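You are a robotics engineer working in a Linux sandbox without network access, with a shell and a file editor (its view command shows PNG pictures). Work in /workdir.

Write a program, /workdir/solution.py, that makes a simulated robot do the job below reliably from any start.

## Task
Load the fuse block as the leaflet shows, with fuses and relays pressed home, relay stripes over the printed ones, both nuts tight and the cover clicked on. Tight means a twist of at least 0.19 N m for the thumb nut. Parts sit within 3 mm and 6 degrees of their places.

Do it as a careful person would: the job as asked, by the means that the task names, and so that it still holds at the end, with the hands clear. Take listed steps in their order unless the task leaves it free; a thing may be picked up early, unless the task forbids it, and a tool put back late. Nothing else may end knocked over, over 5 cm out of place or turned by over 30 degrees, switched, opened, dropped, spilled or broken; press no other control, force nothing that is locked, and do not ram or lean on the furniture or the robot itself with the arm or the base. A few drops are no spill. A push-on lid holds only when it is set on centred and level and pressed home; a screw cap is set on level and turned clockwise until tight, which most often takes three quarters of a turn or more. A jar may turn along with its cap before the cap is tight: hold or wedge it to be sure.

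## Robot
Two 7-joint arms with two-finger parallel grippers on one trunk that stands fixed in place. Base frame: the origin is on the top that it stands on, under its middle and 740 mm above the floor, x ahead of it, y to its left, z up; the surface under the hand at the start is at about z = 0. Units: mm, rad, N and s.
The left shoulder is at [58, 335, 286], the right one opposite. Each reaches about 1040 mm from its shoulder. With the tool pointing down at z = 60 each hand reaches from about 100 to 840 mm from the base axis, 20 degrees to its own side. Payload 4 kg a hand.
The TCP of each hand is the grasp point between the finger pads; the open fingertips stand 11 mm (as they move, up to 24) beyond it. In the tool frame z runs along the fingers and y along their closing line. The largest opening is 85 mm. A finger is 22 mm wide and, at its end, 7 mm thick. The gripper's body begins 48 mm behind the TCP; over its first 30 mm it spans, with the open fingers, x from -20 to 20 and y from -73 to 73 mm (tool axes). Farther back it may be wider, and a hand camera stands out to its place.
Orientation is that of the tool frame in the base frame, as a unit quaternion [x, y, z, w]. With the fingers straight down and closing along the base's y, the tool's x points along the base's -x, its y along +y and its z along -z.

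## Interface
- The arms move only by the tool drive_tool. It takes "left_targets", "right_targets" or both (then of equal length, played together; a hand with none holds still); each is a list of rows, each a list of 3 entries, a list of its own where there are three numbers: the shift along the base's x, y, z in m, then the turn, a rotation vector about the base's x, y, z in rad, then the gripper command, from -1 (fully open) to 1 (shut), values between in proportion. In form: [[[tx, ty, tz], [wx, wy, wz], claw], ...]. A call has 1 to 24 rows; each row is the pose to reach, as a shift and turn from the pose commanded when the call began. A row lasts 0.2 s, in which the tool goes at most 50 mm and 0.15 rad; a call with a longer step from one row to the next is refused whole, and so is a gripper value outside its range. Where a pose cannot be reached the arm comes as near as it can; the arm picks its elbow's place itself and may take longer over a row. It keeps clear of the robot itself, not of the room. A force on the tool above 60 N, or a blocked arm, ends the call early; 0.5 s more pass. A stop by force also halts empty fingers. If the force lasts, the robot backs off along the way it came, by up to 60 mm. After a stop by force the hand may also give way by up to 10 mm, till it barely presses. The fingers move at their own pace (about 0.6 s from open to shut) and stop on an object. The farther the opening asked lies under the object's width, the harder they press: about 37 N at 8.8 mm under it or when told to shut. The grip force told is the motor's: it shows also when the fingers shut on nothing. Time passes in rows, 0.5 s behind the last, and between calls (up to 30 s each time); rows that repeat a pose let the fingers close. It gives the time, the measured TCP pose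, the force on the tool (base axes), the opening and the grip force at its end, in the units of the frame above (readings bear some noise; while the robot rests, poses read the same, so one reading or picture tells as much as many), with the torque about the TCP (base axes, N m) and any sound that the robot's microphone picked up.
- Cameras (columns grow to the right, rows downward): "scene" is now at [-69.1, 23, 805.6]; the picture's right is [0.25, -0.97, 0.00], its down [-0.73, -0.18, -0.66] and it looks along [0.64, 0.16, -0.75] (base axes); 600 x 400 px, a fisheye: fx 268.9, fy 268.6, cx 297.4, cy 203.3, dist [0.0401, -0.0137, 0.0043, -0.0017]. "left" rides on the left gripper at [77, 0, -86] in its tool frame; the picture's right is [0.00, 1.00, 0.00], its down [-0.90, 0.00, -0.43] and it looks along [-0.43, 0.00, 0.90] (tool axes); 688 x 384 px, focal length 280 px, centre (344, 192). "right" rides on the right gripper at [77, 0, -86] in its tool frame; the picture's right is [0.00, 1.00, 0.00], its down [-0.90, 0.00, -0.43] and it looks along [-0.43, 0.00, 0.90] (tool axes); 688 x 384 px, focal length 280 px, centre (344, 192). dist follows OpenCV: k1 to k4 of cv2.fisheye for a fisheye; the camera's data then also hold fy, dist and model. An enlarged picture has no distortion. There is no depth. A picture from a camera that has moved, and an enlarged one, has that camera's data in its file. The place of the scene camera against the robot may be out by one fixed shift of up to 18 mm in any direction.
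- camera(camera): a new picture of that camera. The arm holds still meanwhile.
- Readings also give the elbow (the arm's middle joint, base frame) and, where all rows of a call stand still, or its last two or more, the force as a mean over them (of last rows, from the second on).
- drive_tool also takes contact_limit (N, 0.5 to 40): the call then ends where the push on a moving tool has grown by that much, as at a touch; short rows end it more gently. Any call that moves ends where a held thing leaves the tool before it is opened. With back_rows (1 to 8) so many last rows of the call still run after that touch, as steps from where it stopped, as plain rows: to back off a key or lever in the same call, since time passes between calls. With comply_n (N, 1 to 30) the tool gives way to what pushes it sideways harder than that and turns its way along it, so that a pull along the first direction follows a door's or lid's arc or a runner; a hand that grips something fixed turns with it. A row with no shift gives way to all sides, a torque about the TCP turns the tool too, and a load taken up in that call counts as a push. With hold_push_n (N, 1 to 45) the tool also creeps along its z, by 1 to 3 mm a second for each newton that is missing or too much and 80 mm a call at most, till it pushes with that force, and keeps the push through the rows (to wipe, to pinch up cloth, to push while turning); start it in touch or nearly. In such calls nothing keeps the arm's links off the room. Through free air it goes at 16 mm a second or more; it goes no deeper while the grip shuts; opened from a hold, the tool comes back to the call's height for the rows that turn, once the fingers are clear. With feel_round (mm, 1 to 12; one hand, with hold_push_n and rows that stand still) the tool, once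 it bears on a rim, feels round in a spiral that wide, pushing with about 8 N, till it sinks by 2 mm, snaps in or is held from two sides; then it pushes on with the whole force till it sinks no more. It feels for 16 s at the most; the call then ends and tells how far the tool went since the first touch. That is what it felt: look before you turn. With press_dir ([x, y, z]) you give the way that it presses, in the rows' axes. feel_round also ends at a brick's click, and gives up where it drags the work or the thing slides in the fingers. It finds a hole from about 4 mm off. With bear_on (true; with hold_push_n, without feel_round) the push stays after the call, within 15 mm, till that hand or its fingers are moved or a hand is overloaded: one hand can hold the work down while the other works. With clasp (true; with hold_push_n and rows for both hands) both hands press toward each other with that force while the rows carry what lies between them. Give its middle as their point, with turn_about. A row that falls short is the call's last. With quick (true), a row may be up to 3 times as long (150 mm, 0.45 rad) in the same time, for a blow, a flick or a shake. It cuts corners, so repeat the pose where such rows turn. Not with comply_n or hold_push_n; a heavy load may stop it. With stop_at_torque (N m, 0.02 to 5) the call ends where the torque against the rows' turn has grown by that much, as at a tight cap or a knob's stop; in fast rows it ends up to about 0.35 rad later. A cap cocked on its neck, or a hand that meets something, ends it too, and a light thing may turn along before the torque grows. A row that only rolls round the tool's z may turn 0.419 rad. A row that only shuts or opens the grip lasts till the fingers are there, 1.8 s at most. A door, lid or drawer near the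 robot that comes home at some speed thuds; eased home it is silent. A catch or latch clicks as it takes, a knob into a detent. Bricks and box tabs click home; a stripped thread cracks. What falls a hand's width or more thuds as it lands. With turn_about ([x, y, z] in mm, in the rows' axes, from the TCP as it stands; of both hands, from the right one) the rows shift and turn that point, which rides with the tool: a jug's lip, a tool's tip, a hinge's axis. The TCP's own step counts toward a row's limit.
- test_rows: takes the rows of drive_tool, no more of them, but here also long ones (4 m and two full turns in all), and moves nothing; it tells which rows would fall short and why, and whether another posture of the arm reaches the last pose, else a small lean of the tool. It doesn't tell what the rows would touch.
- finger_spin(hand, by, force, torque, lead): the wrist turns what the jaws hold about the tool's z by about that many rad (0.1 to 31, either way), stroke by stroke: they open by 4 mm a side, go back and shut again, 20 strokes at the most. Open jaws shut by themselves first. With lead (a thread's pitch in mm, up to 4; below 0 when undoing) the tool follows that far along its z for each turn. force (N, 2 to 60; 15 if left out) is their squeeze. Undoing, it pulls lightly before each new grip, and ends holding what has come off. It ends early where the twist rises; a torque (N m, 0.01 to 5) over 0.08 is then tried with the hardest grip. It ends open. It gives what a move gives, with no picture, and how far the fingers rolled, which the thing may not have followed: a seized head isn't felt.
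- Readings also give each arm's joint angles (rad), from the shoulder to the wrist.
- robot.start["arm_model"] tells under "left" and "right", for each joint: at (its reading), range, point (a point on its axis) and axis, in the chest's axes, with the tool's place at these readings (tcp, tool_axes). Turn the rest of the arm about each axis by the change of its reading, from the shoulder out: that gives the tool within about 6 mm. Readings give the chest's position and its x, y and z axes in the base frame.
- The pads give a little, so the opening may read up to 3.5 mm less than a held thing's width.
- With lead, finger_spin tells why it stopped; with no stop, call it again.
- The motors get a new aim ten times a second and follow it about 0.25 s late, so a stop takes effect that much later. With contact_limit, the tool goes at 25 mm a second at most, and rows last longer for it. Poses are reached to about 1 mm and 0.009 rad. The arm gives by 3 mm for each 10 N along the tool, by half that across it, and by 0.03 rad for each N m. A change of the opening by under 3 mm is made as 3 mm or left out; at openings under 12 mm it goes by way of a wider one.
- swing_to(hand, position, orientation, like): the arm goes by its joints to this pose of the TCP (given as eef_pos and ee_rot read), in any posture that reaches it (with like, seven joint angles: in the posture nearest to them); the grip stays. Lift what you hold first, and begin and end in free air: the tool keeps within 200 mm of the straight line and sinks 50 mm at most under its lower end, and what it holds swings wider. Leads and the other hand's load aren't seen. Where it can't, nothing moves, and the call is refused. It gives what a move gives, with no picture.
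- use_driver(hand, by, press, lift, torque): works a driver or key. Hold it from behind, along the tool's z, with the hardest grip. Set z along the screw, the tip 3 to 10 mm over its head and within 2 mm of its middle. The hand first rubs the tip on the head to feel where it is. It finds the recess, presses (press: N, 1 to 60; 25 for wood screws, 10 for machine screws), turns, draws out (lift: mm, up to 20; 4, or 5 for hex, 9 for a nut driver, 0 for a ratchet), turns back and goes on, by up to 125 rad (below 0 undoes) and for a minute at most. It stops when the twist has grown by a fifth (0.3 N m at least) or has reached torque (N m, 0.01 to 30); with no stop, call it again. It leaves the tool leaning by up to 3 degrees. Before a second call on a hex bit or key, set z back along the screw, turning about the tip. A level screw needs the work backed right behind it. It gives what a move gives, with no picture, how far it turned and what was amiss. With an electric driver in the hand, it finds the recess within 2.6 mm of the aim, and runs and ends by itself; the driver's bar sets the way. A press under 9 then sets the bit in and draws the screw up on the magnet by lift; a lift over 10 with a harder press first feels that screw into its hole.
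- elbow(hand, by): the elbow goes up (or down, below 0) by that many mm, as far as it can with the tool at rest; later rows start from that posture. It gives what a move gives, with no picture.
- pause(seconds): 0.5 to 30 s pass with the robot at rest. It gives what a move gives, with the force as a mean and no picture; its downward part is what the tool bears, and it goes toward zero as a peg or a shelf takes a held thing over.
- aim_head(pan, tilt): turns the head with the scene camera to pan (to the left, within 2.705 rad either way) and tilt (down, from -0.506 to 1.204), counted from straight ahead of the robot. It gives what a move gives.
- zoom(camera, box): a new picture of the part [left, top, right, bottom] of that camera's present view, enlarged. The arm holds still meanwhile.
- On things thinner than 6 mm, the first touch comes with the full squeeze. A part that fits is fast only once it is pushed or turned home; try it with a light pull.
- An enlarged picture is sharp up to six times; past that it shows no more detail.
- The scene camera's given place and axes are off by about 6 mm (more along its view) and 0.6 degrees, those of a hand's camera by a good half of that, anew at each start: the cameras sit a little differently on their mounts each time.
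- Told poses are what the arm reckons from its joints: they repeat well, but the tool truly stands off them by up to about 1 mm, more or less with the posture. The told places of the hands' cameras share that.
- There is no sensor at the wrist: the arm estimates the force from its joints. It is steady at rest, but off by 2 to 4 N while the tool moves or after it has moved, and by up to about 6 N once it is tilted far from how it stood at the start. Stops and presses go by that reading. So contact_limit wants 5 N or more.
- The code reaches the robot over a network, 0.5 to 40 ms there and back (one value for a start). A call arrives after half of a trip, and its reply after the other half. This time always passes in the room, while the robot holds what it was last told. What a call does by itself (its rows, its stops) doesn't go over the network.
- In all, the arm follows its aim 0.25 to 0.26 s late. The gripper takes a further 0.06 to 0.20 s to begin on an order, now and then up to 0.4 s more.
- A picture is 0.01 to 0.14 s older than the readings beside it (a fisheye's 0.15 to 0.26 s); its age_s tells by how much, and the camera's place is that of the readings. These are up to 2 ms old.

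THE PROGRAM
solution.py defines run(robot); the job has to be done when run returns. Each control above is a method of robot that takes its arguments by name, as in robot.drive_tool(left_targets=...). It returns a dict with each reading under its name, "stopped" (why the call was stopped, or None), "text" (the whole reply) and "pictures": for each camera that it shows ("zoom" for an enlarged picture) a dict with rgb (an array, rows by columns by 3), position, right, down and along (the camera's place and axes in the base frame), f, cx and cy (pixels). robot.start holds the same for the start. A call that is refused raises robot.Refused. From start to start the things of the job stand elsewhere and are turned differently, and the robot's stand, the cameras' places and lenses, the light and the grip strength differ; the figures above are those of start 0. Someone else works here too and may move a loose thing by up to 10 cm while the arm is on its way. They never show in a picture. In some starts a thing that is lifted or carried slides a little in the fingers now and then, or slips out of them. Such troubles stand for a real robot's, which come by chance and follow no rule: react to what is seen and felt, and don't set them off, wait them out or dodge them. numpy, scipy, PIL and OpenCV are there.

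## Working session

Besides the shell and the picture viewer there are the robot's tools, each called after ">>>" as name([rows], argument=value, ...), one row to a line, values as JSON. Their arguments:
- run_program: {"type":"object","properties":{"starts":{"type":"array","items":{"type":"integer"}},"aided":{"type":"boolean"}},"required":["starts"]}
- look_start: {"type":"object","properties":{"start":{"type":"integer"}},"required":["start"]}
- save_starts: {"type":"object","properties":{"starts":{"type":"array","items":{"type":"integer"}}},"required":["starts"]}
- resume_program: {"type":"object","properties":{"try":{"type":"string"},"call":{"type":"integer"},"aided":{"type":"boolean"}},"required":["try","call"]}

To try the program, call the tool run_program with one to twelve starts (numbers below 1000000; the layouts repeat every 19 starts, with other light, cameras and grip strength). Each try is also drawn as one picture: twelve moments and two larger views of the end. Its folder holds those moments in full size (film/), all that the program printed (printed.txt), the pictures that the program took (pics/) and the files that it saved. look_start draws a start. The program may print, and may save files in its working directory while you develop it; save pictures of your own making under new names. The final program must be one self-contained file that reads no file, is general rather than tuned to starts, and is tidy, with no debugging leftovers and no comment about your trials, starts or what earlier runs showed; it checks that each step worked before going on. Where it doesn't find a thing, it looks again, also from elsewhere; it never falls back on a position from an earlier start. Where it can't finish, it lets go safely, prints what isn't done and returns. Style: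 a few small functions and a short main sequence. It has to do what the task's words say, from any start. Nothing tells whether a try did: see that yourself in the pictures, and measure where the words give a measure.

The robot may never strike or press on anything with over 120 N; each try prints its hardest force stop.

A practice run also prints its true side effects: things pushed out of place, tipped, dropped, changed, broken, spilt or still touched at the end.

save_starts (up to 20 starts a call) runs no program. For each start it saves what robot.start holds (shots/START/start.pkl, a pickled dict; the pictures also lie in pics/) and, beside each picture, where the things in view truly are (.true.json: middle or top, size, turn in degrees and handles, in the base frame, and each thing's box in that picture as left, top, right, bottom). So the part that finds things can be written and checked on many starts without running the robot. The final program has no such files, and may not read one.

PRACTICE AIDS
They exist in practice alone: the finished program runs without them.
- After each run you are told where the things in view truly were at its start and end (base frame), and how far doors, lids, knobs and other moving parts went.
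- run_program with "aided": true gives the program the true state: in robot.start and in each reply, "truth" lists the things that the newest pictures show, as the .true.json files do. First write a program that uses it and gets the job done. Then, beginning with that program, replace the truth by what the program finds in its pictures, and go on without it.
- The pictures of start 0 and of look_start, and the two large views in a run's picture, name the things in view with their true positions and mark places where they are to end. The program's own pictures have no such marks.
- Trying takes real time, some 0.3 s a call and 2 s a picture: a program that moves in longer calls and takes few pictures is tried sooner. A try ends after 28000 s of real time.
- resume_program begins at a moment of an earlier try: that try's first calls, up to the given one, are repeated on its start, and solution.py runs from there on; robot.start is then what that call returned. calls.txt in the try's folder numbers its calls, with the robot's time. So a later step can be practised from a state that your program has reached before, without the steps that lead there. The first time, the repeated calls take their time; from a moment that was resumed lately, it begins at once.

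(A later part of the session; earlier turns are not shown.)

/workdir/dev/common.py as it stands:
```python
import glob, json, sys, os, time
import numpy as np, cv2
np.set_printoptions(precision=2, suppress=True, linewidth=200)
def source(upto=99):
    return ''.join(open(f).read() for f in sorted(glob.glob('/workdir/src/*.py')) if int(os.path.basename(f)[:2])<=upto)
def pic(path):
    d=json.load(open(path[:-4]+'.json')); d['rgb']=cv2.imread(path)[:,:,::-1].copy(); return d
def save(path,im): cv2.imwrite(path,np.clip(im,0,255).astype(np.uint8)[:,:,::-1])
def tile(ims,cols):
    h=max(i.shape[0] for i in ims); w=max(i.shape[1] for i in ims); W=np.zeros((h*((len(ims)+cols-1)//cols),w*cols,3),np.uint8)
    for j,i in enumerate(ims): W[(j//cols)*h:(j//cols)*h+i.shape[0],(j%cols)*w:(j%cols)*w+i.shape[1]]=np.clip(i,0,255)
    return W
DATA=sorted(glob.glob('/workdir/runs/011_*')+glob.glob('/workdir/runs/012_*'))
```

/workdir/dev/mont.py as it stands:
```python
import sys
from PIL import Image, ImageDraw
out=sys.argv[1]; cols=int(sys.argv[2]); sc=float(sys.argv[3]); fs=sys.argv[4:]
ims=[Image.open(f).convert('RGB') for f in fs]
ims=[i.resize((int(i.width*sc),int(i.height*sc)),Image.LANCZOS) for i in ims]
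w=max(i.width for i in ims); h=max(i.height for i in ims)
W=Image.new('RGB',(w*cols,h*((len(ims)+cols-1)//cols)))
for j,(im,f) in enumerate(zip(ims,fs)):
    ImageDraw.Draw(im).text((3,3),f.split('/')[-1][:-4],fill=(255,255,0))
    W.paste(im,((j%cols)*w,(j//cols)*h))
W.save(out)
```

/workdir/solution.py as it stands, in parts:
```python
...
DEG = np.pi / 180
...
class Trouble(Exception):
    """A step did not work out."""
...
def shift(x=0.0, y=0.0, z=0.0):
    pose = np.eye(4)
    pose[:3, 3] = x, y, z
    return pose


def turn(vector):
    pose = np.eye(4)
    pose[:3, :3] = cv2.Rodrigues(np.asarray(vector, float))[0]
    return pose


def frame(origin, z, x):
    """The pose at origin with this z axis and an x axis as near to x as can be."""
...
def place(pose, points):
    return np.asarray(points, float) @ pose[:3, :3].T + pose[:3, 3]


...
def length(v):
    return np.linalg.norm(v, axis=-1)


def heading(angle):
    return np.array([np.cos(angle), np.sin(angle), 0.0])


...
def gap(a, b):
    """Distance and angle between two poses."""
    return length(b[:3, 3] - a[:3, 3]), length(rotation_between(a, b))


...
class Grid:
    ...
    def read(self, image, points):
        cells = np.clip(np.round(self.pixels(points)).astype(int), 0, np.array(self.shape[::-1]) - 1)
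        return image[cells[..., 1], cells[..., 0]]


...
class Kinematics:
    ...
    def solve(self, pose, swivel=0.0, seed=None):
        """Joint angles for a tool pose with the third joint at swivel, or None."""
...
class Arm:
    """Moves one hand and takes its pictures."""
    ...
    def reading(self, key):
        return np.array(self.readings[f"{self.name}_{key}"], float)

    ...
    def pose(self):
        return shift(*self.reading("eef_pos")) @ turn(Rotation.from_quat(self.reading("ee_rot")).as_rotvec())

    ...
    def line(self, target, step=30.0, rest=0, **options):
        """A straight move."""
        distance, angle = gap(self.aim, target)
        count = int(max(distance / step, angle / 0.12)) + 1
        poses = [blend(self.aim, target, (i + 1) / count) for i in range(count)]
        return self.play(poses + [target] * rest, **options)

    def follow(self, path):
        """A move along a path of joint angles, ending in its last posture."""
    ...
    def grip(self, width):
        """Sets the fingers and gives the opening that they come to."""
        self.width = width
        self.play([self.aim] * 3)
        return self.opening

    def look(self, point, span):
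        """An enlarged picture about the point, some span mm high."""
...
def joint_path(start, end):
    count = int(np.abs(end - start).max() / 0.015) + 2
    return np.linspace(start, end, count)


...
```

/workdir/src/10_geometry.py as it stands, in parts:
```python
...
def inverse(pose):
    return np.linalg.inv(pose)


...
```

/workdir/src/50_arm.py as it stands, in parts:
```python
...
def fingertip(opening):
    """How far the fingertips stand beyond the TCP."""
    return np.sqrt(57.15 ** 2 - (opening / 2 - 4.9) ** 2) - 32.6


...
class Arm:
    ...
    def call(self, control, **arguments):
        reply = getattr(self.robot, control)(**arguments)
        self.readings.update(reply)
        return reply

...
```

View /workdir/pics/m.png

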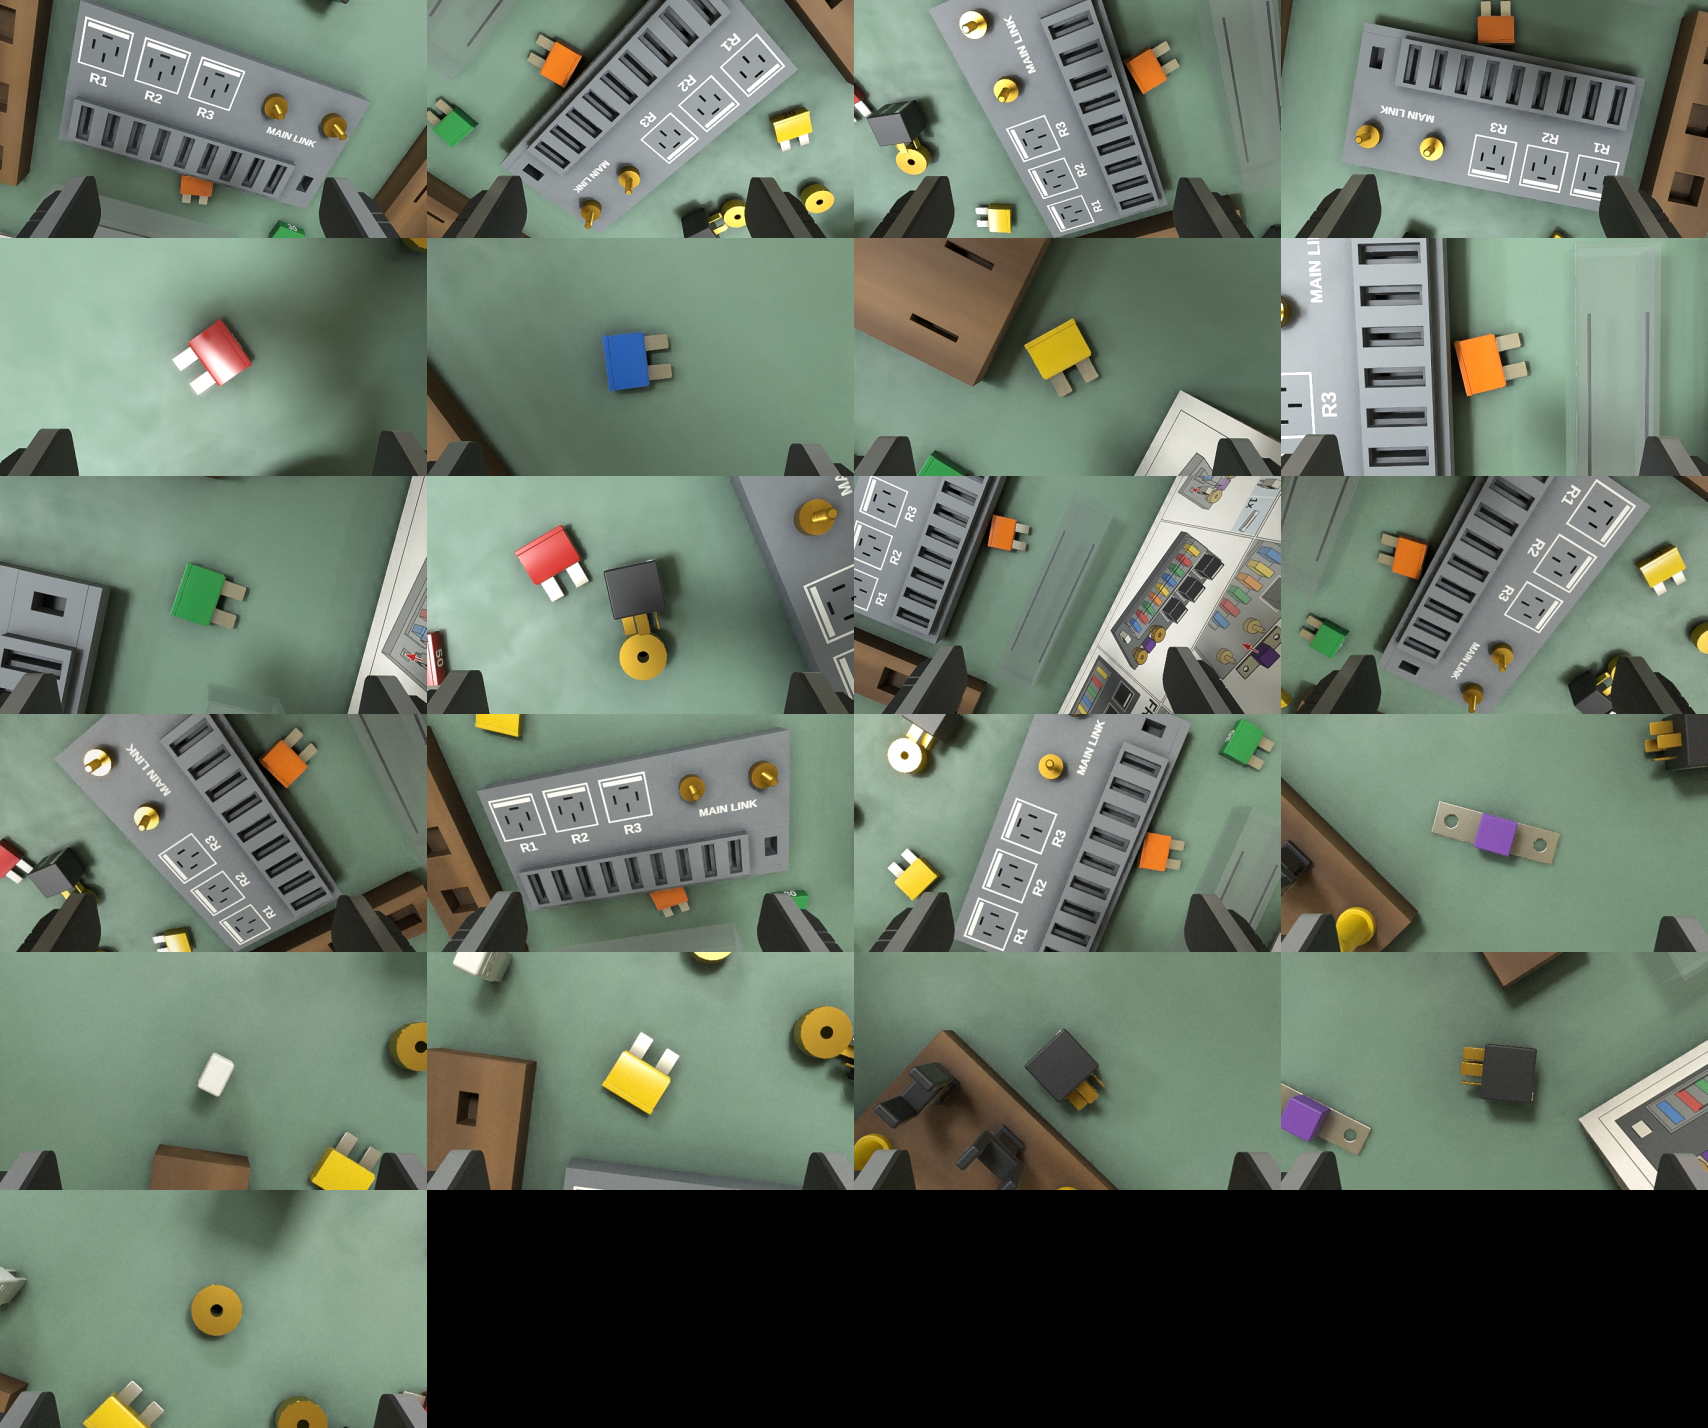

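```bash
cd /workdir; cat > dev/mk.sh <<'E'
#!/bin/bash
# mk.sh experiment.py [upto]
cd /workdir; python3 - "$@" <<'P'
import sys; sys.path.insert(0,'dev')
from common import source
up=int(sys.argv[2]) if len(sys.argv)>2 else 99
extra=''.join(open('dev/'+f).read() for f in sys.argv[1].split(',')) if len(sys.argv)>1 and sys.argv[1]!='-' else ''
s=source(up)+extra
open('solution.py','w').write(s.rstrip()+'\n'); compile(s,'solution.py','exec'); print(len(s.splitlines()),'lines')
P
E
chmod +x dev/mk.sh
cat > dev/xb.py <<'E'
np.set_printoptions(precision=2, suppress=True, linewidth=200)
def setup(robot):
    rd=dict(robot.start); return [Arm(robot,n,rd) for n in ('left','right')]
def go(a,T):
    q=a.kinematics.solve(T)
    if q is None: print('NO IK',a.name,T); raise Trouble()
    a.follow(joint_path(a.joints,q)); a.line(T); e=gap(a.pose,T)
    if e[0]>2: print('go off',a.name,e)
def park(a): go(a,frame((300,a.side*500,300),-Z,heading(a.side*-.5)))
def say(a,tag,r=None):
    r=a.readings
    extra=[l for l in r['text'].splitlines() if not l.split(':')[0].startswith(('left_','right_','chest','head','time_s','truth'))]
    print(tag,a.name,'pos',a.pose[:3,3],'F',a.reading('ft_force'),'M',a.reading('moment'),'open',a.opening,a.reading('finger_force'),r['stopped'],' | '.join(extra)[:330])
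def tru(a,name,near):
    ts=[t for t in a.readings['truth'] if t['name']==name]
    return min(ts,key=lambda t:length(np.array(t['centre'][:2])-near[:2])) if ts else None
E
cat > dev/x1.py <<'E'
def run(robot):
    L,R=setup(robot); park(L)
    BL=shift(329,52,0)@turn(Z*90.6*DEG)
    R.width=30; go(R,frame((300,-200,60),-Z,X)); R.line(frame((300,-200,30),-Z,X))
    r=R.line(frame((300,-200,18),-Z,X),step=1,contact_limit=6); say(R,'touch'); print(r.keys())
    R.line(frame((300,-200,100),-Z,X))
    zp=-heading(156*DEG); P=frame(np.array([222,-29,4.5])-4.5*zp,zp,Z)
    GA=frame((20,0,-3),-X,Z)
    R.width=44; go(R,shift(0,0,80)@P@GA); R.line(P@GA,step=15); R.grip(18); say(R,'gripA')
    R.line(shift(0,0,100)@P@GA); R.look(place(R.pose,(0,0,20)),80)
    H=frame((380,0,130),(0,1,1),(0,-1,1))
    go(R,H@GA); say(R,'at H')
    GB=frame((0,0,11+23.6),-Z,-X)
    for s in (1,-1): print(s,L.kinematics.solve(H@frame((0,0,34.6),-Z,s*X)),R.kinematics.solve(H@frame((20,0,-3),-X,s*Z)))
    L.width=44; go(L,H@shift(0,0,50)@GB); say(L,'B pre'); L.look(place(H,(0,0,11)),80); robot.camera(camera='scene')
    L.line(H@GB,step=10); say(L,'B at'); L.look(place(H,(0,0,11)),80)
    L.grip(18); say(L,'B grip'); say(R,'A'); R.grip(50); R.line(H@GA@shift(0,0,-50)); say(R,'A off')
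    L.look(place(H,(0,0,11)),80)
    park(R)
    S=BL@shift(-92,-31,23)
    G=GB if L.kinematics.solve(S@GB) is not None and abs(L.kinematics.solve(S@GB)[6])<2 else turn(Z*np.pi)@GB
    go(L,shift(0,0,60)@S@G); L.line(shift(0,0,22)@S@G); say(L,'hover'); L.look(place(S,(0,0,15)),80)
    robot.camera(camera='scene'); print(tru(L,'yellow fuse',S[:3,3]))
    for z in (16,14,12,10,8,6,4,2,0,-2,-4,-6):
        L.line(shift(0,0,z)@S@G,rest=2); say(L,'z%d'%z)
        if abs(L.reading('ft_force')[2])>35: break
    L.look(place(S,(0,0,15)),80); L.grip(44); L.line(shift(0,0,60)@S@G); L.look(place(S,(0,0,15)),80)
E
dev/mk.sh xb.py,x1.py
```

```text
371 lines
```

>>> run_program(starts=[0], aided=true)

```text
start 0: the program ran to its end; ended at 79 s after 55 calls; force stops 0; side effects: none; picture: runs/013_start0/film.png
truly, at the start (base frame, mm): fuse block middle [329.0, 52.0, 23.0], turned 91.0 degrees; main fuse link middle [446.0, -267.0, 8.0], turned 30.0 degrees; fuse puller middle [177.0, -112.0, 19.0], turned 72.0 degrees; yellow fuse middle [222.0, -29.0, 5.0], turned 156.0 degrees; red fuse middle [65.0, 109.0, 5.0], turned 162.0 degrees; green fuse middle [186.0, 418.0, 5.0], turned -39.0 degrees; blue fuse middle [389.0, 447.0, 5.0], turned 63.0 degrees; yellow fuse middle [463.0, 266.0, 5.0], turned -34.0 degrees; orange fuse middle [407.0, 65.0, 5.0], turned 13.0 degrees; green fuse middle [438.0, 171.0, 5.0], turned -6.0 degrees; red fuse middle [163.0, 125.0, 5.0], turned -83.0 degrees; blue fuse middle [126.0, 280.0, 5.0], turned 42.0 degrees; relay middle [289.0, -298.0, 14.0], turned -2.0 degrees; relay middle [480.0, -164.0, 14.0], turned -128.0 degrees; relay middle [199.0, 91.0, 14.0], turned -101.0 degrees; thumb nut middle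 [149.0, -5.0, 7.0], turned 159.0 degrees
truly, at the end (base frame, mm): fuse block middle [329.0, 52.0, 23.0], turned 91.0 degrees; main fuse link middle [446.0, -267.0, 8.0], turned 30.0 degrees; fuse puller middle [177.0, -112.0, 19.0], turned 72.0 degrees; yellow fuse middle [238.0, 66.0, 5.0], turned 157.0 degrees; red fuse middle [65.0, 109.0, 5.0], turned 162.0 degrees; green fuse middle [186.0, 418.0, 5.0], turned -39.0 degrees; blue fuse middle [389.0, 447.0, 5.0], turned 63.0 degrees; yellow fuse middle [463.0, 266.0, 5.0], turned -34.0 degrees; orange fuse middle [407.0, 65.0, 5.0], turned 13.0 degrees; green fuse middle [438.0, 171.0, 5.0], turned -6.0 degrees; red fuse middle [163.0, 125.0, 5.0], turned -83.0 degrees; blue fuse middle [126.0, 280.0, 5.0], turned 42.0 degrees; relay middle [289.0, -298.0, 14.0], turned -2.0 degrees; relay middle [480.0, -164.0, 14.0], turned -128.0 degrees; relay middle [199.0, 91.0, 14.0], turned -101.0 degrees; thumb nut middle [149.0, -5.0, 7.0], turned 159.0 degrees
w a turn about the tool's z of: [6.283, -2.443]
A right pos [379.9 -16.3 142.1] F [ 2.6  1.  -1.8] M [0.16 0.02 0.27] open 18.2 0.0 None left joints allow a turn about the tool's z of: [6.283, -2.443]
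A off right pos [381.  -52.1 177.5] F [ 2.4  0.4 -1. ] M [0.09 0.05 0.19] open 50.6 0.0 None right joints allow a turn about the tool's z of: [5.585, -0.698]
hover left pos [361.5 -40.   79.6] F [ 0.  -0.1  0.3] M [-0.04  0.1   0.09] open 17.9 0.1 None left joints allow a turn about the tool's z of: [3.316, -4.712]
{'name': 'yellow fuse', 'centre': [238.0, 66.0, 5.0], 'size': [9.0, 30.0, 35.0], 'yaw': 157.0, 'tilt': 89, 'foot_top_z': [0.0, 9.0]}
z16 left pos [361.5 -39.8  73.9] F [ 0.8 -0.1 -0.6] M [-0.01  0.18  0.07] open 17.9 0.0 None left joints allow a turn about the tool's z of: [3.316, -4.712]
z14 left pos [361.6 -39.4  71.8] F [1.3 0.5 0.4] M [-0.16  0.25  0.08] open 17.9 0.2 None left joints allow a turn about the tool's z of: [3.316, -4.712]
z12 left pos [360.4 -39.9  69.6] F [ 0.2 -0.3  0.3] M [0.03 0.14 0.06] open 17.9 0.1 None left joints allow a turn about the tool's z of: [3.316, -4.712]
z10 left pos [360.5 -39.6  67.9] F [-0.5  0.1  1.1] M [-0.01  0.08  0.06] open 17.9 0.0 None left joints allow a turn about the tool's z of: [3.316, -4.712]
z8 left pos [360.8 -40.1  65.4] F [0.  1.7 0.7] M [-0.26  0.14  0.07] open 17.9 0.1 None left joints allow a turn about the tool's z of: [3.316, -4.712]
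z6 left pos [360.8 -39.8  63.4] F [-0.4 -0.1  0.4] M [0.   0.06 0.12] open 17.9 0.0 None left joints allow a turn about the tool's z of: [3.316, -4.712]
z4 left pos [360.7 -39.8  62.4] F [-0.4 -0.6 -0.1] M [0.03 0.03 0.11] open 17.9 0.1 None left joints allow a turn about the tool's z of: [3.316, -4.712]
z2 left pos [361.  -40.   59.6] F [-0.2 -0.7 -0.2] M [0.13 0.13 0.11] open 17.9 0.1 None left joints allow a turn about the tool's z of: [3.316, -4.712]
z0 left pos [360.9 -39.9  57.3] F [ 0.7 -0.9  0.3] M [0.11 0.28 0.12] open 17.9 0.0 None left joints allow a turn about the tool's z of: [3.316, -4.712]
z-2 left pos [360.7 -40.1  55.2] F [ 0.8 -0.1  0.5] M [0.09 0.24 0.1 ] open 17.9 0.1 None left joints allow a turn about the tool's z of: [3.316, -4.712]
z-4 left pos [360.9 -39.4  54.2] F [ 0.5  0.2 -0.4] M [0.07 0.17 0.08] open 17.9 0.1 None left joints allow a turn about the tool's z of: [3.316, -4.712]
z-6 left pos [361.7 -39.   51.4] F [-0.2 -0.4  1. ] M [0.1  0.07 0.06] open 17.9 0.1 None left joints allow a turn about the tool's z of: [3.316, -4.712]
```

```bash
cd /workdir; head -12 runs/013_start0/printed.txt | cut -c1-400; python3 dev/mont.py pics/m.png 3 .7 $(ls runs/013_start0/pics/*.png | grep -v 000_)
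```

```text
touch right pos [ 300.3 -199.9   23.8] F [-0.3 -1.1  0.3] M [ 0.2  -0.24 -0.02] open 30.4 0.0 stopped in row 10 (right hand): the force on the tool changed by as much as was asked; the commanded pose now lies on the row's line, as far along as the tool got right joints allow a turn about the tool's z of: [3.84, -4.887] | stopped in row 10 (right hand): the force on the tool changed by as much as w
dict_keys(['stopped', 'text', 'time_s', 'left_eef_pos', 'left_ee_rot', 'left_ft_force', 'left_moment', 'left_opening', 'left_finger_force', 'left_joint angles', 'left_elbow', 'right_eef_pos', 'right_ee_rot', 'right_ft_force', 'right_moment', 'right_opening', 'right_finger_force', 'right_joint angles', 'right_elbow', "right joints allow a turn about the tool's z of", 'chest position', 'chest axes',
gripA right pos [215.3 -25.8  24.5] F [ 1.2 -0.2  1.2] M [ 0.02  0.13 -0.17] open 18.2 0.2 None right joints allow a turn about the tool's z of: [2.618, -5.76]
at H right pos [379.9 -16.4 142.1] F [ 2.6  1.  -1.6] M [0.14 0.03 0.27] open 18.2 0.1 None right joints allow a turn about the tool's z of: [5.585, -0.524]
1 [ 0.26  0.49  0.    2.21 -1.38  0.77  2.51] [ 0.29  0.52  0.    2.22 -1.43  0.75  2.56]
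-1 [ 0.26  0.49  0.    2.21 -1.37  0.77 -0.63] [ 0.29  0.52  0.    2.22 -1.44  0.75 -0.58]
B pre left pos [380.1  60.1 189.9] F [ 1.6 -0.8  0.2] M [-0.01  0.2  -0.26] open 44.2 0.0 None left joints allow a turn about the tool's z of: [6.283, -2.269]
B at left pos [379.7  24.3 154.2] F [ 0.5 -1.2  1.7] M [0.25 0.14 0.05] open 44.2 0.1 None left joints allow a turn about the tool's z of: [6.283, -2.443]
B grip left pos [379.9  24.4 154.1] F [ 0.5 -1.3  1.6] M [0.21 0.15 0.05] open 17.9 0.1 None left joints allow a turn about the tool's z of: [6.283, -2.443]
A right pos [379.9 -16.3 142.1] F [ 2.6  1.  -1.8] M [0.16 0.02 0.27] open 18.2 0.0 None left joints allow a turn about the tool's z of: [6.283, -2.443]
A off right pos [381.  -52.1 177.5] F [ 2.4  0.4 -1. ] M [0.09 0.05 0.19] open 50.6 0.0 None right joints allow a turn about the tool's z of: [5.585, -0.698]
hover left pos [361.5 -40.   79.6] F [ 0.  -0.1  0.3] M [-0.04  0.1   0.09] open 17.9 0.1 None left joints allow a turn about the tool's z of: [3.316, -4.712]
```

View /workdir/pics/m.png

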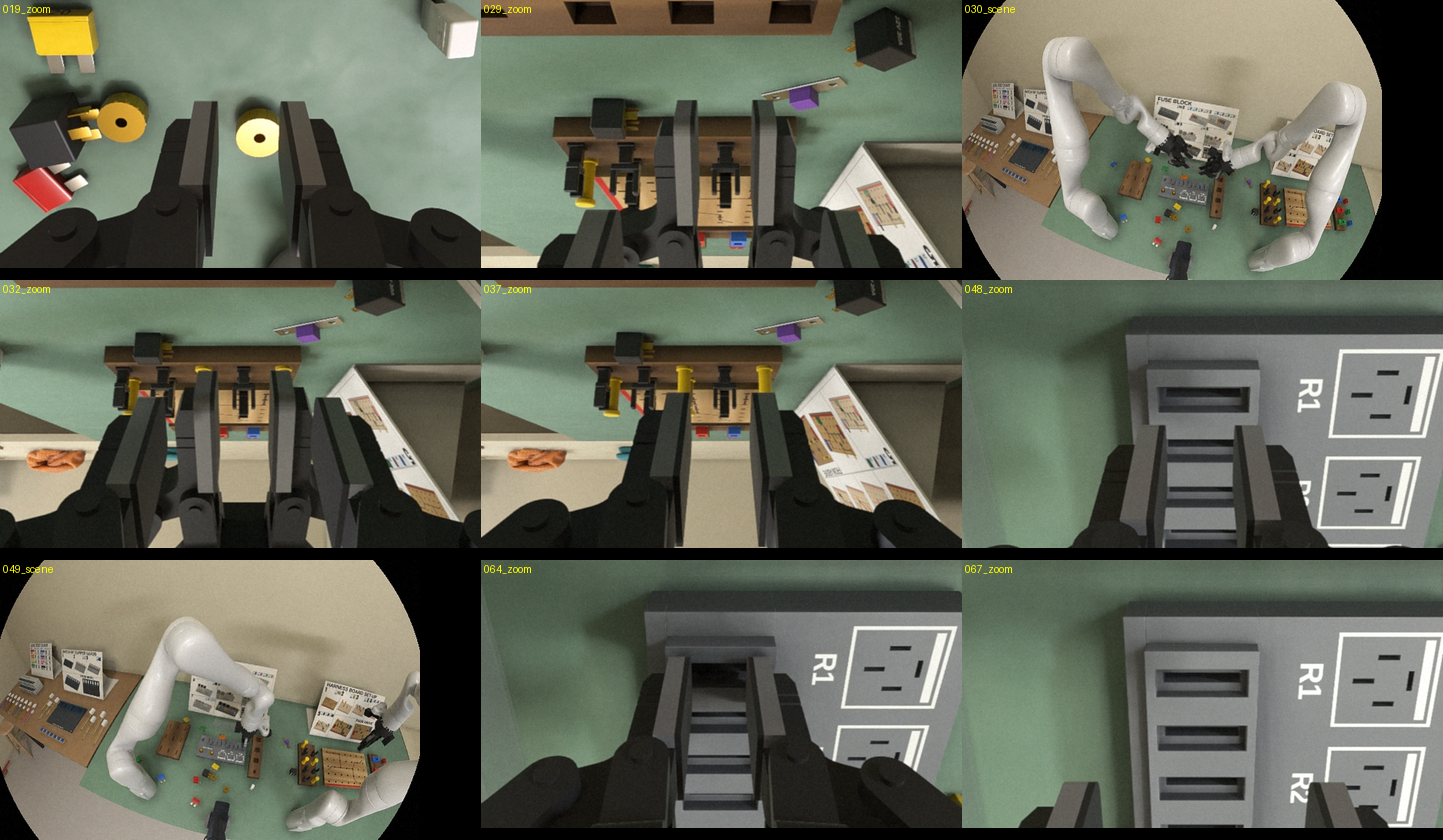

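```bash
cd /workdir; cat >> dev/xb.py <<'E'
def fresh(a,name,near):
    a.call('zoom',camera='scene',box=[150,130,450,390]); return tru(a,name,np.array(near,float))
def pickfuse(a,name,near):
    GA=frame((20,0,-3),-X,Z)
    for i in range(3):
        t=fresh(a,name,near); zp=-heading(t['yaw']*DEG); P=frame(np.array(t['centre'])*[1,1,0]+4.5*Z-4.5*zp,zp,Z)
        a.width=44; go(a,shift(0,0,80)@P@GA); a.line(P@GA,step=15,contact_limit=15); a.grip(18); say(a,'gripA'); a.line(shift(0,0,100)@P@GA)
        if a.opening>25: return GA
E
cat > dev/x1.py <<'E'
def run(robot):
    L,R=setup(robot); park(L); park(R)
    BL=shift(329,52,0)@turn(Z*90.6*DEG)
    GA=pickfuse(R,'yellow fuse',(222,-29)); R.look(place(R.pose,(0,0,20)),80)
    H=frame((380,0,130),(0,1,1),(0,-1,1))
    go(R,H@GA); say(R,'at H')
    GB=frame((0,0,11+23.6),-Z,-X)
    L.width=44; go(L,H@shift(0,0,50)@GB); say(L,'B pre'); L.look(place(H,(0,0,11)),80)
    L.line(H@GB,step=10); say(L,'B at'); L.look(place(H,(0,0,11)),80)
    L.grip(18); say(L,'B grip'); say(R,'A'); R.grip(50); R.line(H@GA@shift(0,0,-50)); say(R,'A off')
    L.look(place(H,(0,0,11)),80)
    park(R)
    S=BL@shift(-92,-31,23)
    G=GB if L.kinematics.solve(S@GB) is not None and abs(L.kinematics.solve(S@GB)[6])<2 else turn(Z*np.pi)@GB
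    go(L,shift(0,0,60)@S@G); L.line(shift(0,0,22)@S@G); say(L,'hover'); L.look(place(S,(0,0,15)),80)
    print(fresh(L,'yellow fuse',S[:3,3]))
    for z in (16,14,12,10,8,6,4,2,0,-2,-4,-6,-8,-10):
        L.line(shift(0,0,z)@S@G,rest=2); say(L,'z%d'%z)
        if abs(L.reading('ft_force')[2])>35: break
    L.look(place(S,(0,0,15)),80); L.grip(44); L.line(shift(0,0,60)@S@G); L.look(place(S,(0,0,15)),80)
E
sed -i "s/'time_s','truth'))\]/'time_s','truth','left joints','right joints'))]/" dev/xb.py
dev/mk.sh xb.py,x1.py
```

```text
372 lines
```

>>> run_program(starts=[0], aided=true)

```text
start 0: the program ran to its end; ended at 75 s after 53 calls; force stops 0; side effects: none; picture: runs/014_start0/film.png
truly, at the start (base frame, mm): fuse block middle [329.0, 52.0, 23.0], turned 91.0 degrees; main fuse link middle [446.0, -267.0, 8.0], turned 30.0 degrees; fuse puller middle [177.0, -112.0, 19.0], turned 72.0 degrees; yellow fuse middle [222.0, -29.0, 5.0], turned 156.0 degrees; red fuse middle [65.0, 109.0, 5.0], turned 162.0 degrees; green fuse middle [186.0, 418.0, 5.0], turned -39.0 degrees; blue fuse middle [389.0, 447.0, 5.0], turned 63.0 degrees; yellow fuse middle [463.0, 266.0, 5.0], turned -34.0 degrees; orange fuse middle [407.0, 65.0, 5.0], turned 13.0 degrees; green fuse middle [438.0, 171.0, 5.0], turned -6.0 degrees; red fuse middle [163.0, 125.0, 5.0], turned -83.0 degrees; blue fuse middle [126.0, 280.0, 5.0], turned 42.0 degrees; relay middle [289.0, -298.0, 14.0], turned -2.0 degrees; relay middle [480.0, -164.0, 14.0], turned -128.0 degrees; relay middle [199.0, 91.0, 14.0], turned -101.0 degrees; thumb nut middle [149.0, -5.0, 7.0], turned 159.0 degrees
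truly, at the end (base frame, mm): fuse block middle [329.0, 52.0, 23.0], turned 90.0 degrees; main fuse link middle [446.0, -267.0, 8.0], turned 30.0 degrees; fuse puller middle [177.0, -112.0, 19.0], turned 72.0 degrees; yellow fuse middle [361.0, -40.0, 27.0], turned 90.0 degrees; red fuse middle [65.0, 109.0, 5.0], turned 162.0 degrees; green fuse middle [186.0, 418.0, 5.0], turned -39.0 degrees; blue fuse middle [389.0, 447.0, 5.0], turned 63.0 degrees; yellow fuse middle [463.0, 266.0, 5.0], turned -34.0 degrees; orange fuse middle [407.0, 65.0, 5.0], turned 13.0 degrees; green fuse middle [438.0, 171.0, 5.0], turned -6.0 degrees; red fuse middle [163.0, 125.0, 5.0], turned -83.0 degrees; blue fuse middle [126.0, 280.0, 5.0], turned 42.0 degrees; relay middle [289.0, -298.0, 14.0], turned -2.0 degrees; relay middle [480.0, -164.0, 14.0], turned -128.0 degrees; relay middle [199.0, 91.0, 14.0], turned -101.0 degrees; thumb nut middle [149.0, -5.0, 7.0], turned 159.0 degrees
gripA right pos [215.6 -26.1  24.6] F [ 0.2 -0.3 -0.3] M [-0.05 -0.04  0.05] open 29.1 35.4 None 
at H right pos [379.9 -16.  142.2] F [ 3.2  0.2 -2.8] M [0.27 0.19 0.17] open 29.1 35.2 None 
B pre left pos [380.   60.  189.6] F [ 1.4 -1.6  1.3] M [ 0.23  0.28 -0.24] open 44.8 0.1 None 
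B at left pos [379.4  24.6 154.4] F [ 2.2 -0.3  1.3] M [ 0.14  0.4  -0.13] open 44.8 0.0 None 
B grip left pos [380.8  25.  154.5] F [ 3.6 -0.8  1.1] M [ 0.13  0.22 -0.07] open 30.1 37.2 None 
A right pos [379.4 -16.2 142.2] F [ 1.1  0.1 -2.8] M [0.28 0.2  0.29] open 29.1 35.5 None 
A off right pos [379.7 -52.4 177.8] F [ 2.3 -0.6 -1.9] M [0.23 0.02 0.15] open 49.9 0.1 None 
hover left pos [361.2 -40.3  79.5] F [-0.1 -0.2  0.3] M [-0.05  0.09 -0.04] open 30.1 36.8 None 
{'name': 'yellow fuse', 'centre': [361.0, -40.0, 49.0], 'size': [9.0, 30.0, 35.0], 'yaw': 90.0, 'tilt': 1, 'foot_top_z': [32.0, 67.0]}
z16 left pos [360.8 -39.8  73.2] F [ 1.  -0.3  0.8] M [ 0.04  0.2  -0.01] open 30.1 37.1 None 
z14 left pos [360.9 -39.6  71.5] F [ 0.2 -0.7  1. ] M [ 0.    0.02 -0.03] open 30.1 36.3 None 
z12 left pos [361.  -39.6  69.2] F [-0.1 -0.5  1. ] M [-0.05 -0.02 -0.01] open 30.1 36.8 None 
z10 left pos [361.2 -39.8  67.9] F [ 0.4 -0.1  0.1] M [-0.13  0.05 -0.05] open 30.1 36.8 None 
z8 left pos [361.4 -39.7  66.9] F [ 0.4 -0.2  2.4] M [-0.05  0.02 -0.03] open 30.1 37.0 None 
z6 left pos [361.3 -39.8  65.6] F [1.6 1.3 5.3] M [-0.02  0.13 -0.02] open 30.1 36.8 None 
z4 left pos [361.2 -39.6  62.6] F [1.4 1.3 4.5] M [0.   0.17 0.03] open 30.1 37.1 None 
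z2 left pos [361.2 -39.6  62.2] F [0.8 2.2 7.9] M [0.04 0.18 0.04] open 30.1 36.9 None 
z0 left pos [361.3 -39.6  61.5] F [-0.3  2.9 11. ] M [0.08 0.14 0.05] open 30.1 37.1 None 
z-2 left pos [361.4 -39.6  61. ] F [-0.7  3.4 13.3] M [0.12 0.16 0.06] open 30.1 36.7 None 
z-4 left pos [361.6 -39.9  60.5] F [-1.4  4.2 16.4] M [0.13 0.15 0.05] open 30.1 37.1 None 
z-6 left pos [361.1 -40.   56.5] F [-1.5  2.5 13. ] M [ 0.13 -0.04  0.13] open 30.1 37.1 None heard: snap
z-8 left pos [361.2 -40.1  56.5] F [-1.9  3.5 17.1] M [0.19 0.07 0.12] open 30.1 36.2 None 
z-10 left pos [361.2 -40.2  56.5] F [-2.6  4.5 21. ] M [0.2  0.07 0.13] open 30.1 37.0 None
```

```bash
cd /workdir; r=$(ls -d runs/* | tail -1); head -12 $r/printed.txt | cut -c1-300; python3 dev/mont.py pics/m.png 3 .7 $(ls $r/pics/*.png | grep -v 000_)
```

```text
gripA right pos [215.6 -26.1  24.6] F [ 0.2 -0.3 -0.3] M [-0.05 -0.04  0.05] open 29.1 35.4 None 
at H right pos [379.9 -16.  142.2] F [ 3.2  0.2 -2.8] M [0.27 0.19 0.17] open 29.1 35.2 None 
B pre left pos [380.   60.  189.6] F [ 1.4 -1.6  1.3] M [ 0.23  0.28 -0.24] open 44.8 0.1 None 
B at left pos [379.4  24.6 154.4] F [ 2.2 -0.3  1.3] M [ 0.14  0.4  -0.13] open 44.8 0.0 None 
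B grip left pos [380.8  25.  154.5] F [ 3.6 -0.8  1.1] M [ 0.13  0.22 -0.07] open 30.1 37.2 None 
A right pos [379.4 -16.2 142.2] F [ 1.1  0.1 -2.8] M [0.28 0.2  0.29] open 29.1 35.5 None 
A off right pos [379.7 -52.4 177.8] F [ 2.3 -0.6 -1.9] M [0.23 0.02 0.15] open 49.9 0.1 None 
hover left pos [361.2 -40.3  79.5] F [-0.1 -0.2  0.3] M [-0.05  0.09 -0.04] open 30.1 36.8 None 
{'name': 'yellow fuse', 'centre': [361.0, -40.0, 49.0], 'size': [9.0, 30.0, 35.0], 'yaw': 90.0, 'tilt': 1, 'foot_top_z': [32.0, 67.0]}
z16 left pos [360.8 -39.8  73.2] F [ 1.  -0.3  0.8] M [ 0.04  0.2  -0.01] open 30.1 37.1 None 
z14 left pos [360.9 -39.6  71.5] F [ 0.2 -0.7  1. ] M [ 0.    0.02 -0.03] open 30.1 36.3 None 
z12 left pos [361.  -39.6  69.2] F [-0.1 -0.5  1. ] M [-0.05 -0.02 -0.01] open 30.1 36.8 None 
```

View /workdir/pics/m.png

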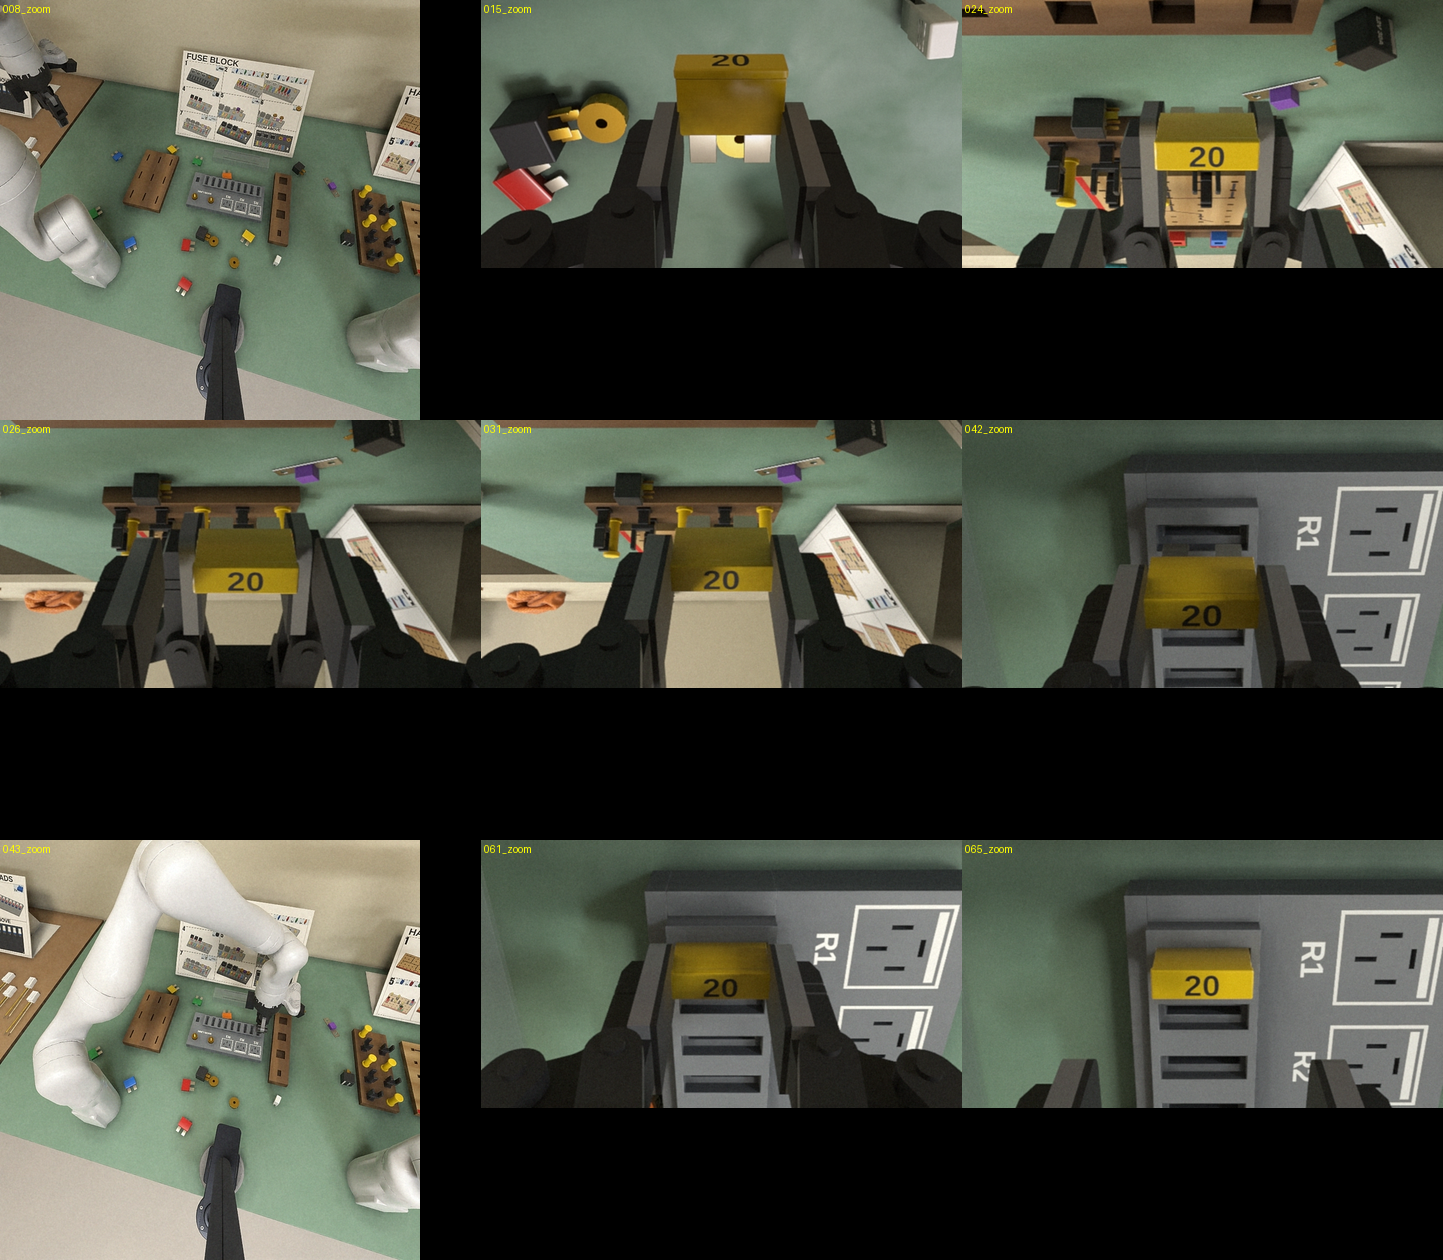

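```bash
cd /workdir; cat >> dev/xb.py <<'E'
def best(a,poses):
    c=[(abs(q[6]),i) for i,q in enumerate(a.kinematics.solve(T) for T in poses) if q is not None]
    return poses[min(c)[1]]
def pickup(a,name,near,tipz,w,yaws=(0,180),dy=0):
    for i in range(3):
        t=fresh(a,name,near); P=shift(*t['centre'][:2],0)@turn(Z*(t['yaw']+dy)*DEG)
        T=best(a,[P@turn(Z*y*DEG)@frame((0,0,tipz+fingertip(w)),-Z,X) for y in yaws])
        a.width=w+14; go(a,shift(0,0,80)@T); a.line(T,step=15,contact_limit=15); a.grip(w-12); say(a,'grip'); a.line(shift(0,0,100)@T)
        if a.opening>w-5: return inverse(P)@T
E
cat > dev/x2.py <<'E'
def run(robot):
    L,R=setup(robot); park(L); park(R)
    BL=shift(329.3,52,0)@turn(Z*90.5*DEG)
    G=pickup(R,'main fuse link',(446,-267),4,18); R.look(place(R.pose,(0,0,20)),80)
    S=BL@shift(67,30,28); T=best(R,[S@G,S@turn(Z*np.pi)@G])
    go(R,shift(0,0,60)@T); R.line(shift(0,0,22)@T); R.look(place(S,(0,0,15)),80); print(fresh(R,'main fuse link',S[:3,3]),S[:3,3])
    for z in (18,16,14,10,6,2,0,-2,-4):
        R.line(shift(0,0,z)@T,rest=2); say(R,'z%d'%z)
        if abs(R.reading('ft_force')[2])>6: break
    R.look(place(S,(0,0,5)),80); R.grip(30); R.line(shift(0,0,60)@T); R.look(place(S,(0,0,5)),80);print(fresh(R,'main fuse link',S[:3,3]))
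    park(R)
    G=pickup(R,'thumb nut',(149,-5),4,26,yaws=(0,90,180,270)); R.look(place(R.pose,(0,0,20)),80)
    S=BL@shift(42,30,30); T=best(R,[S@turn(Z*y)@frame((0,0,4+fingertip(26)),-Z,X) for y in (0,np.pi)])
    go(R,shift(0,0,60)@T); R.line(shift(0,0,20)@T); R.look(place(S,(0,0,15)),80); print(fresh(R,'thumb nut',S[:3,3]),S[:3,3],T[:3,3])
    for z in (17,15,13,11,9,7,5,3,1,-1,-3):
        R.line(shift(0,0,z)@T,rest=2); say(R,'z%d'%z)
        if abs(R.reading('ft_force')[2])>6: break
    R.look(place(S,(0,0,5)),80); print(fresh(R,'thumb nut',S[:3,3]))
    R.grip(36); R.line(shift(0,0,60)@T); R.look(place(S,(0,0,5)),80); print(fresh(R,'thumb nut',S[:3,3]))
E
dev/mk.sh xb.py,x2.py
```

```text
380 lines
```

>>> run_program(starts=[0], aided=true)

```text
start 0: the program ran to its end; ended at 85 s after 68 calls; force stops 0; side effects: none; picture: runs/015_start0/film.png
truly, at the start (base frame, mm): fuse block middle [329.0, 52.0, 23.0], turned 91.0 degrees; main fuse link middle [446.0, -267.0, 8.0], turned 30.0 degrees; fuse puller middle [177.0, -112.0, 19.0], turned 72.0 degrees; yellow fuse middle [222.0, -29.0, 5.0], turned 156.0 degrees; red fuse middle [65.0, 109.0, 5.0], turned 162.0 degrees; green fuse middle [186.0, 418.0, 5.0], turned -39.0 degrees; blue fuse middle [389.0, 447.0, 5.0], turned 63.0 degrees; yellow fuse middle [463.0, 266.0, 5.0], turned -34.0 degrees; orange fuse middle [407.0, 65.0, 5.0], turned 13.0 degrees; green fuse middle [438.0, 171.0, 5.0], turned -6.0 degrees; red fuse middle [163.0, 125.0, 5.0], turned -83.0 degrees; blue fuse middle [126.0, 280.0, 5.0], turned 42.0 degrees; relay middle [289.0, -298.0, 14.0], turned -2.0 degrees; relay middle [480.0, -164.0, 14.0], turned -128.0 degrees; relay middle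 [199.0, 91.0, 14.0], turned -101.0 degrees; thumb nut middle [149.0, -5.0, 7.0], turned 159.0 degrees
truly, at the end (base frame, mm): fuse block middle [330.0, 51.0, 23.0], turned 90.0 degrees; main fuse link middle [300.0, 118.0, 36.0], turned 90.0 degrees; fuse puller middle [177.0, -112.0, 19.0], turned 72.0 degrees; yellow fuse middle [222.0, -29.0, 5.0], turned 156.0 degrees; red fuse middle [65.0, 109.0, 5.0], turned 162.0 degrees; green fuse middle [186.0, 418.0, 5.0], turned -39.0 degrees; blue fuse middle [389.0, 447.0, 5.0], turned 63.0 degrees; yellow fuse middle [463.0, 266.0, 5.0], turned -34.0 degrees; orange fuse middle [407.0, 65.0, 5.0], turned 13.0 degrees; green fuse middle [438.0, 171.0, 5.0], turned -6.0 degrees; red fuse middle [163.0, 125.0, 5.0], turned -83.0 degrees; blue fuse middle [126.0, 280.0, 5.0], turned 42.0 degrees; relay middle [289.0, -298.0, 14.0], turned -2.0 degrees; relay middle [480.0, -164.0, 14.0], turned -128.0 degrees; relay middle [199.0, 91.0, 14.0], turned -101.0 degrees; thumb nut middle [300.0, 93.0, 43.0], turned -180.0 degrees
[-0.08  0.13 -0.05] open 17.9 36.8 None 
{'name': 'main fuse link', 'centre': [299.0, 118.0, 58.0], 'size': [68.0, 18.0, 15.0], 'yaw': 91.0, 'tilt': 1, 'foot_top_z': [50.0, 65.0]} [298.72 118.74  28.  ]
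z18 right pos [298.8 119.3  74.6] F [0.5 0.8 0. ] M [-0.09  0.06  0.04] open 17.9 36.8 None 
z16 right pos [298.7 119.3  72.7] F [-0.3  0.8  0.1] M [-0.09 -0.2   0.12] open 17.9 37.0 None 
z14 right pos [298.8 118.6  70.5] F [-0.2  0.9  0.6] M [-0.03 -0.12  0.09] open 17.9 37.2 None 
z10 right pos [298.7 118.6  66.3] F [-0.4  0.7 -0.5] M [-0.16 -0.14  0.04] open 17.9 36.6 None 
z6 right pos [298.7 119.2  62.2] F [-0.3  0.3  0.2] M [-0.18 -0.17  0.14] open 17.9 36.8 None 
z2 right pos [298.7 119.2  59. ] F [-0.4  0.6  0.2] M [-0.19 -0.28  0.13] open 17.9 36.5 None 
z0 right pos [298.7 118.7  56.2] F [-0.8 -0.3  0.5] M [-0.05 -0.32  0.12] open 17.9 36.4 None 
z-2 right pos [298.7 118.9  56.1] F [-1.3 -1.2  4. ] M [ 0.06 -0.32  0.12] open 17.9 36.7 None 
z-4 right pos [298.8 119.   56.1] F [-1.7 -2.4  8. ] M [ 0.   -0.29  0.14] open 17.9 36.5 None 
{'name': 'main fuse link', 'centre': [299.0, 119.0, 36.0], 'size': [68.0, 18.0, 15.0], 'yaw': 90.0, 'tilt': 0, 'foot_top_z': [28.0, 43.0]}
grip right pos [149.3  -4.5  28.2] F [ 0.5 -0.5  1.1] M [ 0.12 -0.19  0.03] open 25.9 37.3 None 
{'name': 'thumb nut', 'centre': [299.0, 94.0, 57.0], 'size': [26.0, 26.0, 14.0], 'yaw': -180.0, 'tilt': 1, 'foot_top_z': [49.0, 64.0]} [298.93  93.74  30.  ] [298.93  93.74  57.97]
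z17 right pos [298.6  94.1  74.8] F [ 1.4 -0.5  0. ] M [ 0.   -0.07 -0.05] open 25.9 37.0 None 
z15 right pos [298.4  93.8  73.8] F [ 2.1 -0.6  0. ] M [ 0.02  0.04 -0.05] open 25.9 37.0 None 
z13 right pos [299.   94.1  70.7] F [-0.7 -0.7  0.3] M [0.   0.03 0.03] open 25.9 36.8 None 
z11 right pos [298.9  94.3  69.6] F [ 0.8 -0.3  0.3] M [-0.02  0.01  0.02] open 25.9 36.5 None 
z9 right pos [298.7  93.7  67.3] F [ 0.   0.3 -0.1] M [0.19 0.01 0.03] open 25.9 37.5 None 
z7 right pos [299.9  93.3  64. ] F [ 1.  -1.3 -1.7] M [0.16 0.01 0.05] open 25.9 36.8 None 
z5 right pos [299.8  93.4  63.9] F [ 2.  -2.2  2.8] M [0.21 0.05 0.01] open 25.9 36.6 None 
z3 right pos [300.1  93.4  63.6] F [ 2.7 -4.1  6.8] M [ 0.21 -0.04  0.02] open 25.9 36.3 None 
{'name': 'thumb nut', 'centre': [300.0, 93.0, 43.0], 'size': [26.0, 26.0, 14.0], 'yaw': -180.0, 'tilt': 0, 'foot_top_z': [36.0, 50.0]}
{'name': 'thumb nut', 'centre': [300.0, 93.0, 43.0], 'size': [26.0, 26.0, 14.0], 'yaw': -180.0, 'tilt': 0, 'foot_top_z': [36.0, 50.0]}
```

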